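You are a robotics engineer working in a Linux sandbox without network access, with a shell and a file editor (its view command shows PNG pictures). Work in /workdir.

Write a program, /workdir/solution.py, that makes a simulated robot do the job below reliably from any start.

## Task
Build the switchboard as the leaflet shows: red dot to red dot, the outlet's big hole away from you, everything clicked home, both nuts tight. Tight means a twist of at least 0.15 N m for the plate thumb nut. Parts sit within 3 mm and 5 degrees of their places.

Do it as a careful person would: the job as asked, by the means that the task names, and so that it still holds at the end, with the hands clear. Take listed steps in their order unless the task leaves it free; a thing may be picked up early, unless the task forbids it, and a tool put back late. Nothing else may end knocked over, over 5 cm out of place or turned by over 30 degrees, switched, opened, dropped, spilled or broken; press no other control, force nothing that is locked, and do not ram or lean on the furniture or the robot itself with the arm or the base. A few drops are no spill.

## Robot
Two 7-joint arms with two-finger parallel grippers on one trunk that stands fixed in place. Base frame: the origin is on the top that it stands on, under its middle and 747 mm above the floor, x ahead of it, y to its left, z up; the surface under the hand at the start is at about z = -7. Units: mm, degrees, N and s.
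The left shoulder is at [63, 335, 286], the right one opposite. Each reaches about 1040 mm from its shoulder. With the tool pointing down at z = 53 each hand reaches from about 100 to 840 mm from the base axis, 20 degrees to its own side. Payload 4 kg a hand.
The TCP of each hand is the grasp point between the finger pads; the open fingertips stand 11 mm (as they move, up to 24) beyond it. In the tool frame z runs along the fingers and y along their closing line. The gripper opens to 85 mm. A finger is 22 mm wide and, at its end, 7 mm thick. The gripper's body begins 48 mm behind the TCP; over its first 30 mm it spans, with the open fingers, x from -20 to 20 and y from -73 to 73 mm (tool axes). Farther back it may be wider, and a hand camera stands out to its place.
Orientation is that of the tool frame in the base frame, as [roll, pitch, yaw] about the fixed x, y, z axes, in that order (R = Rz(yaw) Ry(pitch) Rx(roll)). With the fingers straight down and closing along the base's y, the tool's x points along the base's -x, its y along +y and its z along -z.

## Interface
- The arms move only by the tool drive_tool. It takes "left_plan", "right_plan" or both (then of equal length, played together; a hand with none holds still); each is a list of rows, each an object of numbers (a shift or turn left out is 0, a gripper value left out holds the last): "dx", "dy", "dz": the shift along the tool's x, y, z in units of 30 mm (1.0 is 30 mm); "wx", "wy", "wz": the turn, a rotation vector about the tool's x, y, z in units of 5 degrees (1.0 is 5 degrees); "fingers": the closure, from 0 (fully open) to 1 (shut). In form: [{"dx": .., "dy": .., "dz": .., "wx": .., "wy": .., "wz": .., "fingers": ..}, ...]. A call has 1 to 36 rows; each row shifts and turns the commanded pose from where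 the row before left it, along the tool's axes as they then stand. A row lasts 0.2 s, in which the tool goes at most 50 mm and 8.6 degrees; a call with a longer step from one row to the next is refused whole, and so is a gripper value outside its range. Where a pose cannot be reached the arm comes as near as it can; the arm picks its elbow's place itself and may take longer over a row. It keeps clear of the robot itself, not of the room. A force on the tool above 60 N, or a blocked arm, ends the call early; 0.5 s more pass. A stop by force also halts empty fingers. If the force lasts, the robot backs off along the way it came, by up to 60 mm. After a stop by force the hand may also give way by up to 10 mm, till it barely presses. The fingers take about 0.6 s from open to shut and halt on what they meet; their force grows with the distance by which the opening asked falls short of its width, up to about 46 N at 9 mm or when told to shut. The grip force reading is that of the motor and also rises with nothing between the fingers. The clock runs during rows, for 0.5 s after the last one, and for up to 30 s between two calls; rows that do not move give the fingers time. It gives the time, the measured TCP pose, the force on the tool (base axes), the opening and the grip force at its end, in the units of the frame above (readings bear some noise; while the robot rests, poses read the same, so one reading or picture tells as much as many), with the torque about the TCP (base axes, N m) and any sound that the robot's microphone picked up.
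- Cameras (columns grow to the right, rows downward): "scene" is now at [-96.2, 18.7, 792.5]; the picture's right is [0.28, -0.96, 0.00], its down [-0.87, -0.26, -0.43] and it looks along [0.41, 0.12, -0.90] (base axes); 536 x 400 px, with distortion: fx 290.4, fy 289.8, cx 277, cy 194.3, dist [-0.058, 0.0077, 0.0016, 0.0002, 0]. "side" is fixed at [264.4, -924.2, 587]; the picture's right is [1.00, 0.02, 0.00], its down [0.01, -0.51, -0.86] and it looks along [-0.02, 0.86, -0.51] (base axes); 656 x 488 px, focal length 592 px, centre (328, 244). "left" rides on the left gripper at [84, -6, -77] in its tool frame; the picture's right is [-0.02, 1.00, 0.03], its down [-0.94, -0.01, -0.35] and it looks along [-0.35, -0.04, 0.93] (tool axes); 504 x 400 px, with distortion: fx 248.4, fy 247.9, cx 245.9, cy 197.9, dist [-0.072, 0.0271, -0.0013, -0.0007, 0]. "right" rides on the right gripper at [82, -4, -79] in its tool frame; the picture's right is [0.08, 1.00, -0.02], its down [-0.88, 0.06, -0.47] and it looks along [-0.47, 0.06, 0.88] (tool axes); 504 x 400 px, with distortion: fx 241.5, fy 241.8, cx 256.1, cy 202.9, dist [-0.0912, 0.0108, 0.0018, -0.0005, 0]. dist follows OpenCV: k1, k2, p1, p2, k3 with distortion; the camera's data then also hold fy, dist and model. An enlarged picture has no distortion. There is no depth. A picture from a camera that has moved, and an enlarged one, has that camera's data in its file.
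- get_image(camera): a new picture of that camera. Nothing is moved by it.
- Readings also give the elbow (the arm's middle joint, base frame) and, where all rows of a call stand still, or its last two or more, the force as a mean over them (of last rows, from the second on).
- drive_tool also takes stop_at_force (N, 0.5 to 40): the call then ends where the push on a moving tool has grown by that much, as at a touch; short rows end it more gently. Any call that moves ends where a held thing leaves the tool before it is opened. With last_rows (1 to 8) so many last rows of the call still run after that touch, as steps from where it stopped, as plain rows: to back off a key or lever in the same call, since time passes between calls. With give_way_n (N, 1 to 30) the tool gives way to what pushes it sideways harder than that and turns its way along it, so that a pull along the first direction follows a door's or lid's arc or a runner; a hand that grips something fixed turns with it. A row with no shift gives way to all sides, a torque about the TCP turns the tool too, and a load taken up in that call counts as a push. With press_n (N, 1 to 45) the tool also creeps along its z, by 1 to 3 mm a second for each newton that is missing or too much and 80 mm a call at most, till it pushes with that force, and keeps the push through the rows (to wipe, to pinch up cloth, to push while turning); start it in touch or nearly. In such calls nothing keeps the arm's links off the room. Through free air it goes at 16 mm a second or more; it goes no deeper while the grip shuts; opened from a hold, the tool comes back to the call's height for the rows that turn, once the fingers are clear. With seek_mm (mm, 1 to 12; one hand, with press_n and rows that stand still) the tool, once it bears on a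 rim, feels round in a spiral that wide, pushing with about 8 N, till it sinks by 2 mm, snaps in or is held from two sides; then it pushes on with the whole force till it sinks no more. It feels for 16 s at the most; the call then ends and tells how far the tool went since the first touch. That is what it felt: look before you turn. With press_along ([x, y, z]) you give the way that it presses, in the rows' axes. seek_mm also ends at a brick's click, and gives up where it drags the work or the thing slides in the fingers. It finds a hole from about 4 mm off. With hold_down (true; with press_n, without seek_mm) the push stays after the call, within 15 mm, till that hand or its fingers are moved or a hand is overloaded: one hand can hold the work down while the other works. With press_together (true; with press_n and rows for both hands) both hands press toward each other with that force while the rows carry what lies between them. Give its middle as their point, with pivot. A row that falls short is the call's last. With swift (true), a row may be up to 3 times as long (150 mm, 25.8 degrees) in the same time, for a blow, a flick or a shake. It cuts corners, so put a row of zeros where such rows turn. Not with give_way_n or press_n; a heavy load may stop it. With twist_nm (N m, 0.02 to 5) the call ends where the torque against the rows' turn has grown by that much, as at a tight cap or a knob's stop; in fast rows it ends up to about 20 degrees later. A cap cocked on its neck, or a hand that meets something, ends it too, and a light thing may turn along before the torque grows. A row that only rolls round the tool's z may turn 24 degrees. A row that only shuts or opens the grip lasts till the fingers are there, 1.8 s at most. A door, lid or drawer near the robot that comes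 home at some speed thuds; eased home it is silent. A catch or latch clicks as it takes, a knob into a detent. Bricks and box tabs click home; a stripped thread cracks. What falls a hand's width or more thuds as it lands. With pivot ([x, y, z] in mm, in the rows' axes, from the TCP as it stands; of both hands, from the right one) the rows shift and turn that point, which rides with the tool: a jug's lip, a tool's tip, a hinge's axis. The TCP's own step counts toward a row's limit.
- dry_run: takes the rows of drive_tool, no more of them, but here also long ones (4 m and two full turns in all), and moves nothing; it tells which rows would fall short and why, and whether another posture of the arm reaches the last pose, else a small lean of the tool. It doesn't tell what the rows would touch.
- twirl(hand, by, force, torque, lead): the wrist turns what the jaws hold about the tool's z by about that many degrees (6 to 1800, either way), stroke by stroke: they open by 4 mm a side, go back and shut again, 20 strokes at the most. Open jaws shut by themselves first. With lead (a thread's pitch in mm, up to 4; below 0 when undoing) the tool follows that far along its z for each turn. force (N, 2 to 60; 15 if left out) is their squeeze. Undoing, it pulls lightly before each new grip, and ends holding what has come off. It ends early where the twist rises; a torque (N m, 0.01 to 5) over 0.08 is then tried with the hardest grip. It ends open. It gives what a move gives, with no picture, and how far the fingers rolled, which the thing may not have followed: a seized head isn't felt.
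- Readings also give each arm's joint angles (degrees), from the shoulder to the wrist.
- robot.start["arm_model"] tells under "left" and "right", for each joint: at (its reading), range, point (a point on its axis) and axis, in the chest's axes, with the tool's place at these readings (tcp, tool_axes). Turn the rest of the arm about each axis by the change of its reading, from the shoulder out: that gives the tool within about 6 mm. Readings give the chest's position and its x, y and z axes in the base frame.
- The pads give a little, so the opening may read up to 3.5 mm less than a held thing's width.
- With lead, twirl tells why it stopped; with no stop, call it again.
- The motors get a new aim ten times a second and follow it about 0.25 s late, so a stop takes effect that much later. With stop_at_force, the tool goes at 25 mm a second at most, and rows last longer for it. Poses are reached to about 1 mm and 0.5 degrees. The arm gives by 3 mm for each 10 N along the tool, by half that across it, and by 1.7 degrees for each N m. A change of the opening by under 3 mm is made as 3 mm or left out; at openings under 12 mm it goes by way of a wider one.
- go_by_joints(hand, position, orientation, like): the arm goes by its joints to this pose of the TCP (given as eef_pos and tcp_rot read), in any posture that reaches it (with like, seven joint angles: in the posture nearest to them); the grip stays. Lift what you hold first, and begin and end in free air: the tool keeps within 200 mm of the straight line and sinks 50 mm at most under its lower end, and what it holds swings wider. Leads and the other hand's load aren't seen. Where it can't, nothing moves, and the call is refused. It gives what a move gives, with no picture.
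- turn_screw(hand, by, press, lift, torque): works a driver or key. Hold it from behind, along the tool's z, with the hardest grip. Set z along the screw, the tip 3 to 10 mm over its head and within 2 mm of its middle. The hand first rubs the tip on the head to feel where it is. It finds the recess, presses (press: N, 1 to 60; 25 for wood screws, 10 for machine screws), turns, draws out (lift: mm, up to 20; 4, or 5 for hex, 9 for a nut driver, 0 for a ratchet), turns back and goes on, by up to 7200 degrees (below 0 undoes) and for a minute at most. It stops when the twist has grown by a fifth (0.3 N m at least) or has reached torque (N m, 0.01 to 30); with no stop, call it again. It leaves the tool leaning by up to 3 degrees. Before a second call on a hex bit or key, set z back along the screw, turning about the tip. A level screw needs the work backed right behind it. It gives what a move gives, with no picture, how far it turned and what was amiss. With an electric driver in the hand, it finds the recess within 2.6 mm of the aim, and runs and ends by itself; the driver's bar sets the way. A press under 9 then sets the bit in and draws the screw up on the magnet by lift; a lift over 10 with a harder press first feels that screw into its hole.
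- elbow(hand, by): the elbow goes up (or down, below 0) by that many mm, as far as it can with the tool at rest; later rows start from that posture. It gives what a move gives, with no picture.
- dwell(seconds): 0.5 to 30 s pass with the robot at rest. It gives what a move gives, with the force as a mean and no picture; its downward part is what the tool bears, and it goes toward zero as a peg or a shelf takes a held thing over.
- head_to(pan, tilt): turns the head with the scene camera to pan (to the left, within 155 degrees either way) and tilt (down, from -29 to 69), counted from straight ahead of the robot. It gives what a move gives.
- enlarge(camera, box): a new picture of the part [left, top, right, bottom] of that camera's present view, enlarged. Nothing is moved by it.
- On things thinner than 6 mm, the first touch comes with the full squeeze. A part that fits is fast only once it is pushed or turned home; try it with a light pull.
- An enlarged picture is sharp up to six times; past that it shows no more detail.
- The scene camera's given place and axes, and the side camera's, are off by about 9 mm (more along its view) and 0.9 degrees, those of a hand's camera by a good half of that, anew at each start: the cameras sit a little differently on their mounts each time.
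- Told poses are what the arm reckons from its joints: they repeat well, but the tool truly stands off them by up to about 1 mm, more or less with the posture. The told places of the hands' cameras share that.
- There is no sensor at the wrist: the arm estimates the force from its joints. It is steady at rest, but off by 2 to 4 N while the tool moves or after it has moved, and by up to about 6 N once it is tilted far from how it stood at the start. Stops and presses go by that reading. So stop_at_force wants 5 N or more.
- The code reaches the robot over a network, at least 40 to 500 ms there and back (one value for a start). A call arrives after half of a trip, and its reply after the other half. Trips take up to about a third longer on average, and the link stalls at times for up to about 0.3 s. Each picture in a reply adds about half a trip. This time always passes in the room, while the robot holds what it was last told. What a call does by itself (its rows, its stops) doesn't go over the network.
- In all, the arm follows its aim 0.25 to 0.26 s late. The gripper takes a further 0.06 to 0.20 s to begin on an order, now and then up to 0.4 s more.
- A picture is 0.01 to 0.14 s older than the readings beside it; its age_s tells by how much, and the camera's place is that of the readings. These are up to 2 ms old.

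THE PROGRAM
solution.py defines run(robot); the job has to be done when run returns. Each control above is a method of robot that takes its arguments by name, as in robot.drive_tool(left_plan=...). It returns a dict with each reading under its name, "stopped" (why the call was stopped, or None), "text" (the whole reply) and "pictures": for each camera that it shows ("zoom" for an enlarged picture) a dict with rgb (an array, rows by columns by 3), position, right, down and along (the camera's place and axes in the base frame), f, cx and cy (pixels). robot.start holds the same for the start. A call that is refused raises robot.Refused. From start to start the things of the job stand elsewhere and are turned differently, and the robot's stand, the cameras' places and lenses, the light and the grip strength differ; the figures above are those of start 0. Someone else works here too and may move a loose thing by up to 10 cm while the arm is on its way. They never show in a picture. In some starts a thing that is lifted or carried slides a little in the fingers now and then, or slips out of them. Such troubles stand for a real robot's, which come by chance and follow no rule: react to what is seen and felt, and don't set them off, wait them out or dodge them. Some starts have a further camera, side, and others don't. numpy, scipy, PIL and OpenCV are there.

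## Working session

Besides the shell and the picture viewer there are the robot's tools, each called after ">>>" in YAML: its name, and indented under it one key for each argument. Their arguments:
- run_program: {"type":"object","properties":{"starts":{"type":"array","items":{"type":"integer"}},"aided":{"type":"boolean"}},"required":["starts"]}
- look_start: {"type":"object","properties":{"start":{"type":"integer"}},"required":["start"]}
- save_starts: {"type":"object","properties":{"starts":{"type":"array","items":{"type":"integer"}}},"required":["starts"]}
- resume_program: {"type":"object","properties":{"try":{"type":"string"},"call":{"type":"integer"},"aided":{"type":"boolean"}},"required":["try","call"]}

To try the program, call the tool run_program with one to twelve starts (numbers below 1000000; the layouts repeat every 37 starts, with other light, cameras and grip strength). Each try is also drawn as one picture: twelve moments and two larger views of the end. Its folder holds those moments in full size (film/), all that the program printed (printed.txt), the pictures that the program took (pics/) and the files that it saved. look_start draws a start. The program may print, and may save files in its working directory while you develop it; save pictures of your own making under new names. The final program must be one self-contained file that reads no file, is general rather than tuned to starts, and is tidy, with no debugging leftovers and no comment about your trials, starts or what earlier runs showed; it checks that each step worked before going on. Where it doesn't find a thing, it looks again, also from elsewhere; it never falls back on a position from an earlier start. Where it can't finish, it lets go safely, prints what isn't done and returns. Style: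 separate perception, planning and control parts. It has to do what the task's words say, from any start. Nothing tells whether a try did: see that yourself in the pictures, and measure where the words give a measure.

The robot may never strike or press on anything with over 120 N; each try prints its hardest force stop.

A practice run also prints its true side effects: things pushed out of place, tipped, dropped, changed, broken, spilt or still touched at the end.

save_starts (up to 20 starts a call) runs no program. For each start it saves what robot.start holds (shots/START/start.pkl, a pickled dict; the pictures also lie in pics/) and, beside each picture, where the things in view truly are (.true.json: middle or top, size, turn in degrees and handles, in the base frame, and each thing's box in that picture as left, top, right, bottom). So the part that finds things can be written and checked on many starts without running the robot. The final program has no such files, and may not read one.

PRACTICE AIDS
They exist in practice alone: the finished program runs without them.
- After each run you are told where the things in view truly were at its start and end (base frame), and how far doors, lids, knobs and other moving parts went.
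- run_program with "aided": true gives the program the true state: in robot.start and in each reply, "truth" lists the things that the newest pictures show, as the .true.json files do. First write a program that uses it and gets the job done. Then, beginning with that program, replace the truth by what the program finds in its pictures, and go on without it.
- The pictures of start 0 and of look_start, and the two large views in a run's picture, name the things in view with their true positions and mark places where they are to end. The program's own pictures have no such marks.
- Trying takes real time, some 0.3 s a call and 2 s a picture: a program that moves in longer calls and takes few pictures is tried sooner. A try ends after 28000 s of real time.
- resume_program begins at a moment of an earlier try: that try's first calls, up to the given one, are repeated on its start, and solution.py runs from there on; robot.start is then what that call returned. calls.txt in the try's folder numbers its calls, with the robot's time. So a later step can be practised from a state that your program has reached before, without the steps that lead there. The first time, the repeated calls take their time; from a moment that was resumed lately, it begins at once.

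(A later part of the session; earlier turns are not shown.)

```bash
cd /workdir && ls -la . src dev runs && wc -l src/*.py
```

```text
.:
total 108
drwxr-xr-x  9 agent agent  4096 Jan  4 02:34 .
drwxr-xr-x 22 root  root   4096 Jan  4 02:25 ..
drwxr-xr-x  2 agent agent  4096 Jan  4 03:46 dev
drwxr-xr-x  2 agent agent  4096 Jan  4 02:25 pics
drwxr-xr-x 34 agent agent  4096 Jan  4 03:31 runs
drwxr-xr-x 22 agent agent  4096 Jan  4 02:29 shots
-rw-r--r--  1 agent agent 62502 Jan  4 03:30 solution.py
drwxr-xr-x  2 agent agent  4096 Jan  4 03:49 src
drwxr-xr-x  3 agent agent  4096 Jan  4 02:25 start0
drwxr-xr-x  2 agent agent  4096 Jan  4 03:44 tmp

dev:
total 108
drwxr-xr-x 2 agent agent 4096 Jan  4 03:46 .
drwxr-xr-x 9 agent agent 4096 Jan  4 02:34 ..
-rw-r--r-- 1 agent agent 4884 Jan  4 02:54 base0.py
-rw-r--r-- 1 agent agent 3043 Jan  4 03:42 data.py
-rw-r--r-- 1 agent agent 1598 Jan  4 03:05 exp.py
-rw-r--r-- 1 agent agent  715 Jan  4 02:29 mont.py
-rw-r--r-- 1 agent agent 1584 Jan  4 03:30 rec.py
-rw-r--r-- 1 agent agent 1951 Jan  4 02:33 t1.py
-rw-r--r-- 1 agent agent  552 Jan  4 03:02 t10.py
-rw-r--r-- 1 agent agent  756 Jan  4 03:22 t11.py
-rw-r--r-- 1 agent agent  752 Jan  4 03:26 t12.py
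-rw-r--r-- 1 agent agent  896 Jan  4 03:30 t13.py
-rw-r--r-- 1 agent agent  670 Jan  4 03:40 t14.py
-rw-r--r-- 1 agent agent 1906 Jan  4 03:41 t15.py
-rw-r--r-- 1 agent agent 2030 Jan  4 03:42 t16.py
-rw-r--r-- 1 agent agent 2900 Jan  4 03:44 t17.py
-rw-r--r-- 1 agent agent  322 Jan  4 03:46 t18.py
-rw-r--r-- 1 agent agent  841 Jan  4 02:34 t2.py
-rw-r--r-- 1 agent agent  735 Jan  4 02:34 t3.py
-rw-r--r-- 1 agent agent  838 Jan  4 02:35 t4.py
-rw-r--r-- 1 agent agent  716 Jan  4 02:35 t5.py
-rw-r--r-- 1 agent agent  812 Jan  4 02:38 t6.py
-rw-r--r-- 1 agent agent 2020 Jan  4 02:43 t7.py
-rw-r--r-- 1 agent agent 2856 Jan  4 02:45 t8.py
-rw-r--r-- 1 agent agent 1076 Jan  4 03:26 t9.py
-rw-r--r-- 1 agent agent 1626 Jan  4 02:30 tab.py

runs:
total 136
drwxr-xr-x 34 agent agent 4096 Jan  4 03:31 .
drwxr-xr-x  9 agent agent 4096 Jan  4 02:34 ..
drwxr-xr-x  4 agent agent 4096 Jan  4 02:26 001_start0
drwxr-xr-x  4 agent agent 4096 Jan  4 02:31 003_start0
drwxr-xr-x  4 agent agent 4096 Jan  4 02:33 004_start0
drwxr-xr-x  4 agent agent 4096 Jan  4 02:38 005_start0
drwxr-xr-x  4 agent agent 4096 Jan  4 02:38 005_start5
drwxr-xr-x  4 agent agent 4096 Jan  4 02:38 005_start6
drwxr-xr-x  4 agent agent 4096 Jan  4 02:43 006_start0
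drwxr-xr-x  4 agent agent 4096 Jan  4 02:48 007_start0
drwxr-xr-x  4 agent agent 4096 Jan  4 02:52 008_start0
drwxr-xr-x  4 agent agent 4096 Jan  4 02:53 009_start0
drwxr-xr-x  4 agent agent 4096 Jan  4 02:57 010_start0
drwxr-xr-x  4 agent agent 4096 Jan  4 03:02 011_start0
drwxr-xr-x  4 agent agent 4096 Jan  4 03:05 012_start0
drwxr-xr-x  4 agent agent 4096 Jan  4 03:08 013_start0
drwxr-xr-x  4 agent agent 4096 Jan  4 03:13 014_start0
drwxr-xr-x  4 agent agent 4096 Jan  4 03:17 015_start0
drwxr-xr-x  4 agent agent 4096 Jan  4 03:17 015_start1
drwxr-xr-x  4 agent agent 4096 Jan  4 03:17 015_start12
drwxr-xr-x  4 agent agent 4096 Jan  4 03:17 015_start14
drwxr-xr-x  4 agent agent 4096 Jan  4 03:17 015_start16
drwxr-xr-x  4 agent agent 4096 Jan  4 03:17 015_start4
drwxr-xr-x  4 agent agent 4096 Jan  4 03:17 015_start5
drwxr-xr-x  4 agent agent 4096 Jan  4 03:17 015_start7
drwxr-xr-x  4 agent agent 4096 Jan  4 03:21 016_start0
drwxr-xr-x  4 agent agent 4096 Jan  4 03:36 017_start0
drwxr-xr-x  4 agent agent 4096 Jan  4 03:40 017_start14
drwxr-xr-x  4 agent agent 4096 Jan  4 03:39 017_start2
drwxr-xr-x  4 agent agent 4096 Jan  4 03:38 017_start3
drwxr-xr-x  4 agent agent 4096 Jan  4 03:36 017_start4
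drwxr-xr-x  4 agent agent 4096 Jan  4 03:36 017_start6
drwxr-xr-x  4 agent agent 4096 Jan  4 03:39 017_start8
drwxr-xr-x  4 agent agent 4096 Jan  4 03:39 017_start9

src:
total 112
drwxr-xr-x 2 agent agent  4096 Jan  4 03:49 .
drwxr-xr-x 9 agent agent  4096 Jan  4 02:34 ..
-rw-r--r-- 1 agent agent  3190 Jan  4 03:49 a_head.py
-rw-r--r-- 1 agent agent 11686 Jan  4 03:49 b_solid.py
-rw-r--r-- 1 agent agent  5799 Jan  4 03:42 c_view.py
-rw-r--r-- 1 agent agent  3991 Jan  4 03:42 d_calib.py
-rw-r--r-- 1 agent agent  7509 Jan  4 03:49 e_fit.py
-rw-r--r-- 1 agent agent  7421 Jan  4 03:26 f_survey.py
-rw-r--r-- 1 agent agent 10676 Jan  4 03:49 g_recognise.py
-rw-r--r-- 1 agent agent  4448 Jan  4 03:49 h_scene.py
-rw-r--r-- 1 agent agent  4057 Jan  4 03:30 k_kin.py
-rw-r--r-- 1 agent agent  7334 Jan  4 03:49 l_room.py
-rw-r--r-- 1 agent agent 10733 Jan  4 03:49 n_plan.py
-rw-r--r-- 1 agent agent  6544 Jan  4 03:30 p_arm.py
-rw-r--r-- 1 agent agent  4411 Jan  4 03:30 q_look.py
  116 src/a_head.py
  233 src/b_solid.py
  128 src/c_view.py
   78 src/d_calib.py
  134 src/e_fit.py
  155 src/f_survey.py
  195 src/g_recognise.py
   84 src/h_scene.py
   74 src/k_kin.py
  141 src/l_room.py
  201 src/n_plan.py
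  155 src/p_arm.py
  111 src/q_look.py
 1805 total
```

```bash
cd /workdir && cat src/a_head.py src/b_solid.py
```

```text
"""Builds the modular switchboard with two arms.

Layout of this file: geometry helpers, the shapes of the parts, perception,
planning, control, and last the job itself. Units are mm, degrees and N.
"""
import collections
import functools
import itertools

import cv2
import numpy as np
from scipy import ndimage
from scipy.optimize import least_squares
from scipy.spatial import ConvexHull
from scipy.spatial.transform import Rotation

HANDS = ("left", "right")
UP = np.array([0.0, 0.0, 1.0])


class Trouble(Exception):
    """A step didn't work."""


class Dropped(Trouble):
    """What a hand held is gone."""


# =============================================================================
# Geometry helpers. A pose is a 4 x 4 matrix.
# =============================================================================

def shift(x=0.0, y=0.0, z=0.0):
    pose = np.eye(4)
    pose[:3, 3] = x, y, z
    return pose


def turn(x=0.0, y=0.0, z=0.0):
    """Pose of a rotation vector."""
    pose = np.eye(4)
    pose[:3, :3] = cv2.Rodrigues(np.radians([x, y, z], dtype=float))[0]
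    return pose


def poses_of(rotations, points=0.0):
    """A stack of poses."""
    poses = np.tile(np.eye(4), (len(rotations), 1, 1))
    poses[:, :3, :3], poses[:, :3, 3] = rotations.as_matrix(), points
    return poses


def turns(vectors, points=0.0):
    return poses_of(Rotation.from_rotvec(vectors, degrees=True), points)


def turn_of(pose):
    """Rotation vector of a pose."""
    return Rotation.from_matrix(pose[..., :3, :3]).as_rotvec(degrees=True)


def inverse(pose):
    return np.linalg.inv(pose)


def apply(pose, points):
    """Points moved by a pose, or by each of a stack of poses."""
    if pose.ndim == 2:
        return np.asarray(points, float) @ pose[:3, :3].T + pose[:3, 3]
    return points @ pose[:, :3, :3].transpose(0, 2, 1) + pose[:, None, :3, 3]


def norm(vectors):
    return np.linalg.norm(vectors, axis=-1)


def unit(vectors):
    return vectors / np.maximum(norm(vectors), 1e-9)[..., None]


def wrap(angle, period=360.0):
    return (angle + period / 2) % period - period / 2


def heading(vector):
    return np.degrees(np.arctan2(vector[1], vector[0]))


def angle_between(a, b):
    return np.degrees(np.arccos(np.clip(np.sum(unit(a) * unit(b), axis=-1), -1, 1)))


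def gap(a, b):
    """Distance and angle between two poses."""
    return norm(a[:3, 3] - b[:3, 3]), norm(turn_of(inverse(a) @ b))


def blend(a, b, share):
    """The pose that share of the way from a to b."""
    pose = a @ turn(*(turn_of(inverse(a) @ b) * share))
    pose[:3, 3] = a[:3, 3] + (b[:3, 3] - a[:3, 3]) * share
    return pose


def subdivide(poses, step, angle):
    """A path through the poses in steps no longer than given."""
    path = [poses[0]]
    for before, after in zip(poses, poses[1:]):
        count = int(max(np.divide(gap(before, after), (step, angle)))) + 1
        path += [blend(before, after, k / count) for k in range(1, count + 1)]
    return path


def pointing_down(point, azimuth, lean=0.0):
    """Tool pose with the camera's side toward azimuth; a lean above 0 raises that side."""
    return shift(*point) @ turn(z=azimuth) @ turn(x=180) @ turn(y=lean)


# =============================================================================
# Shapes
# =============================================================================

class Solid:
    """A convex piece of one colour. Edges are rounded by `fillet`; `creases` are sharp edges."""

    def __init__(self, corners, colour, fillet=0.0, creases=()):
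        self.corners = np.asarray(corners, float)
        self.colour, self.fillet, self.creases = colour, fillet, list(creases)
        self.core = self.corners - fillet * np.sign(self.corners - self.corners.mean(axis=0))

    def planes(self):
        return np.unique(ConvexHull(self.corners).equations.round(5), axis=0)

    def hit(self, eye, rays):
        """Distance along each ray to the solid (inf for a miss) and the face's normal."""
        slope = rays @ self.planes[:, :3].T
        reach = -(self.planes[:, :3] @ eye + self.planes[:, 3]) / np.where(slope == 0, 1e-12, slope)
        entry = np.where(slope < 0, reach, -np.inf)
        near, far = entry.max(axis=1), np.where(slope >= 0, reach, np.inf).min(axis=1)
        return np.where((near < far) & (near > 0), near, np.inf), self.planes[entry.argmax(axis=1), :3]

    def moved(self, pose):
        return Solid(apply(pose, self.corners), self.colour, self.fillet, self.creases)

    def scaled(self, scale):
        return Solid(self.corners * scale, self.colour, self.fillet * scale, self.creases)


def block(x, y, z, colour, fillet=0.0, sharp=False):
    """A box; each extent is a (low, high) pair or a width about zero."""
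    spans = [(-s / 2, s / 2) if np.isscalar(s) else s for s in (x, y, z)]
    creases = [(1, 3), (5, 7), (1, 5), (3, 7)] if sharp else ()
    return Solid(list(itertools.product(*spans)), colour, fillet, creases)


def turned(profile, colour, x=0.0, y=0.0):
    """A round piece from its (diameter, height) pairs."""
    angles = np.linspace(0, 2 * np.pi, 24, endpoint=False)
    return Solid([(x + d / 2 * np.cos(a), y + d / 2 * np.sin(a), z) for d, z in profile for a in angles], colour)


def spot(diameter, x, y, z, colour):
    return turned([(diameter, z - 0.05), (diameter, z + 0.05)], colour, x, y)


def skin(solids, spacing):
    """Points on the corners, edges and faces of solids, about that far apart."""
    points = [solid.corners for solid in solids]
    for solid in solids:
        for triangle in solid.corners[ConvexHull(solid.corners).simplices]:
            count = int(np.ceil(norm(triangle - np.roll(triangle, 1, axis=0)).max() / spacing * 1.5))
            shares = np.array([(i, j, count - i - j) for i in range(count + 1) for j in range(count + 1 - i)])
            points.append(shares[np.argsort(shares.min(axis=1))] @ triangle / count)
    points = np.vstack(points)
    return points[np.unique(np.rint(points / spacing), axis=0, return_index=True)[1]]


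def tip_reach(width):
    """How far the fingertips stand beyond the TCP at this opening."""
    return np.sqrt(56.0 ** 2 - (width / 2 - 6.5) ** 2) - 31.9


@functools.cache
def finger_shape(width, slack=0.0):
    """Pads, their backs, and two pairs of knuckles, in the tool frame."""
    tip, half = tip_reach(width), width / 2
    return [block(depth + 2 * slack, sorted((side * (half + inner - slack), side * (half + outer + slack))),
                  (tip - back - slack, tip - front + slack), "dark")
            for depth, inner, outer, front, back in ((22, 0, 7, 0, 37), (15, 7, 13, 7, 42),
                                                     (39, 1, 14, 36, 50), (39, 0, 32, 42, 64))
            for side in (-1, 1)]


@functools.cache
def hand_points(width):
    """Points of the fingers, and of the rest of the hand with its camera, in the tool frame."""
    fingers = finger_shape(width)
    body = [block(40, 112 + width / 2.5, (-85, -48), "dark"), turned([(70, -84), (88, -98), (90, -165)], "dark"),
            block((-47, -20), 34, (-118, -80), "dark"), block((30, 72), 92, (-160, -135), "dark"),
            Solid([(x, y, z) for y in (-18, 18) for x, z in ((40, -108), (66, -75), (92, -64), (102, -90))], "dark")]
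    return skin(fingers[:4], 5.0), skin(fingers[4:] + body, 13.0)


def trunk_shape():
    """The robot's fixed parts: the head's post and the arms' columns."""
    solids = [turned([(110, -12), (102, 8), (102, 48)], "robot"), block(76, 66, (48, 92), "robot"),
              block((-120, 56), 64, (92, 114), "robot")]
    for z in range(110, 780, 60):
        solids.append(block((2 - z / 4 - 12, 2 - z / 4 + 46), 42, (z, z + 60), "robot"))
    for y in (-330, 330):
        solids.append(block((4, 116), (y - 56, y + 56), (-12, 2), "robot"))
        solids += [turned([(96, z), (96, z + 55)], "robot", 60, y) for z in range(0, 330, 55)]
    return solids


def frame_shape(outer, window, z, colour):
    """Four bars round a window; both are given as (length, width)."""
    solids = []
    for side in (-0.5, 0.5):
        solids.append(block(sorted((side * window[0], side * outer[0])), outer[1], z, colour, sharp=True))
        solids.append(block(window[0], sorted((side * window[1], side * outer[1])), z, colour, sharp=True))
    return solids


TRUNK = trunk_shape()
SHOULDERS = [turned([(130, z), (130, z + 60)], "robot", 60, y) for y in (-330, 330) for z in (220, 280)]
PITCH, STUD_X, LETTERING_Y = 23.71, 169.4, -51.0
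DOT_X = {"box": 195.7, "grid": 153.4}
SHEET, HEAD, BOX_HEIGHT, BOARD_HEIGHT = 8.06, 14.1, 34.3, 11.8

# The leaflet: the modules from the red dot on, with their places in pitches, and all steps in their order.
ROW = [("fuse", -5.5), ("indicator", -4.5), ("outlet", -3), *(("switch", k - 1.5) for k in range(5)),
       ("bell push", 3.5), ("regulator", 5)]
Step = collections.namedtuple("Step", "name base x z clicks")
STEPS = [Step("grid", "box", 0, 0, False),
         *(Step(name, "grid", place * PITCH, SHEET, True) for name, place in ROW),
         Step("plate", "grid", 0, SHEET, False),
         Step("cap", "grid", 5 * PITCH, SHEET + HEAD, True),
         Step("carrier", "grid", -5.5 * PITCH, SHEET + HEAD + 12.1, True),
         Step("nut", "box", -STUD_X, 2 * SHEET, False),
         Step("nut", "box", STUD_X, 2 * SHEET, False)]


class Kind:
    """A sort of part. Its z points up when it is fitted, and its origin lies on its seat.

    grip: the block by which it is held. lowest: how far down the fingertips may be as it is fitted.
    entry: how far it sinks into its place. turns: the turns about z that leave it the same; None if round.
    """

    def __init__(self, name, scale, solids, grip, lowest, entry, turns):
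        self.name, self.scale, self.lowest, self.entry, self.turns = name, scale, lowest, entry * scale, turns
        self.solids = [solid.scaled(scale) for solid in solids]
        self.corners = np.vstack([solid.corners for solid in self.solids])
        self.middle = (self.corners.min(axis=0) + self.corners.max(axis=0)) / 2
        self.size = np.ptp(self.corners, axis=0)
        self.grip_middle = grip.corners.mean(axis=0) * scale
        self.grip_size = np.ptp(grip.corners, axis=0) * scale
        self.long = self.size[0] > 200
        self.in_row = any(name == module for module, _ in ROW)

    def skin(self):
        return skin(self.solids, 9.0)

    def specks(self):
        """Points strewn evenly over the outside: places, normals times area, and colours."""
        faces = [(solid.corners[corners], plane[:3], solid.colour) for solid in self.solids
                 for hull in [ConvexHull(solid.corners)] for corners, plane in zip(hull.simplices, hull.equations)]
        triangles, normals, colours = map(np.array, zip(*faces))
        sides = triangles[:, 1:] - triangles[:, :1]
        areas = np.cumsum(norm(np.cross(sides[:, 0], sides[:, 1])) / 2)
        count = 3000 if self.long else 800
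        draws = np.outer(np.arange(1, count + 1), [0.8191725, 0.6710436, 0.5497005]) % 1
        face = np.searchsorted(areas, draws[:, 0] * areas[-1])
        shares = np.where(draws[:, 1:].sum(axis=1, keepdims=True) > 1, 1 - draws[:, 1:], draws[:, 1:])
        points = triangles[face, 0] + np.einsum("ni,nij->nj", shares, sides[face])
        outside = np.all([np.any((points + 0.04 * normals[face]) @ solid.planes[:, :3].T + solid.planes[:, 3] > 0, 1)
                          for solid in self.solids], axis=0)
        return points[outside], normals[face][outside] * areas[-1] / count, colours[face][outside]


class Part:
    """One thing of the kit and where it is."""

    def __init__(self, kind, pose, fitted=False):
        self.kind, self.pose, self.fitted = kind, pose, fitted

    @property
    def middle(self):
        return apply(self.pose, self.kind.middle)

    @property
    def corners(self):
        return apply(self.pose, self.kind.corners)


def make_kinds(scale):
    """The kit's parts at a given scale."""
    kinds = {}

    def add(name, *shape):
        kinds[name] = Kind(name, scale, *shape)

    def module(name, units, face, turns):
        head = block(units * PITCH - 0.6, 40.3, (0, HEAD), "white", 0.8)
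        body = block(units * PITCH - 4.5, 34.1, (-16.1, 0), "dark", 0.8)
        add(name, [body, head, *face], head, 3, 16.1, turns)

    def rocker(colour):
        return Solid([(x, y, HEAD + z) for x in (-8.8, 8.8) for y, z in ((-11.2, 0), (16.4, 0), (15.9, 4.4))], colour)

    module("fuse", 1, [block(18.7, 34.9, (HEAD, 19.15), "dark"), block(5, 22, (19, 19.2), "pocket")], (0, 180))
    module("indicator", 1, [block(16, 24, (HEAD - 1, 17.1), "red", 0.8)], (0, 180))
    module("outlet", 2, [spot(7, 0, 9.1, HEAD, "dark"), *(spot(5.2, x, -7, HEAD, "dark") for x in (-9.6, 9.6))], (0,))
    module("switch", 1, [rocker("white")], (0,))
    module("bell push", 1, [rocker("blue")], (0,))
    module("regulator", 2, [turned([(6, HEAD), (6, 22.6), (4, 24.6)], "steel")], (0, 180))

    holes = [spot(7.4, x, 0, SHEET, "hole") for x in (-STUD_X, STUD_X)]
    bars = [block((k * PITCH - 1.7, k * PITCH + 1.7), 35, (0, SHEET), "grey", sharp=True)
            for k in (-5, -4, -2, -1, 0, 1, 2, 3, 4)]
    grid = frame_shape((369, 56.4), (281.2, 35), (0, SHEET), "grey") + bars
    add("grid", [*grid, *holes, spot(8.8, -DOT_X["grid"], 0, SHEET, "red")],
        block(369, 56.4, (0, SHEET), ""), 1.5, 23.5, (0,))
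    plate = frame_shape((369, 60.5), (285, 41.9), (0, SHEET), "wood")
    add("plate", plate + holes, block(369, 60.5, (0, SHEET), ""), 1.5, 19.5, (0, 180))

    head = block(14.8, 30.8, (0, 9.7), "green", 1.2)
    carrier = [block(12, 28.2, (-12.1, 0), "green", 0.6), head]
    add("carrier", carrier, head, -1, 5.1, (0, 180))
    cap = [turned([(26.4, 0), (26.4, 12)], "dark"), turned([(24.6, 12), (24.6, 15.2), (23, 16.1)], "dark"),
           spot(8, 0, 0, 0, "hole")]
    add("cap", cap, block(26.7, 26.7, (0, 12), ""), 2.5, 10.5, None)
    nut = [turned([(19, 4), (21.4, 5), (21.4, 14.9), (19, 16)], "mirror"), spot(18.8, 0, 0, 16, "steel"),
           turned([(17, 0.1), (17, 4)], "mirror"), spot(16.8, 0, 0, 0.1, "steel"),
           spot(6.2, 0, 0, 0, "hole"), spot(6.2, 0, 0, 16.1, "hole")]
    add("nut", nut, block(21.5, 21.5, (4, 16), ""), 4, 7.4, None)

    floor = -BOX_HEIGHT
    board = block(413.2, 124.9, (floor - BOARD_HEIGHT, floor), "wood", sharp=True)
    box = [board, block(294.6, 47, (floor, floor + 2), "cream"), spot(8.8, -DOT_X["box"], 0, floor, "red"),
           block(12 * PITCH, (-58.5, -34.5), (floor, floor + 0.1), "print"),
           *frame_shape((369, 60.5), (294.6, 47), (floor, 0), "cream"),
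           *(turned([(5.8, 0), (5.8, 22), (4, 23.5)], "brass", x) for x in (-STUD_X, STUD_X))]
    add("box", box, board, 0, 0, (0,))
    return kinds
```

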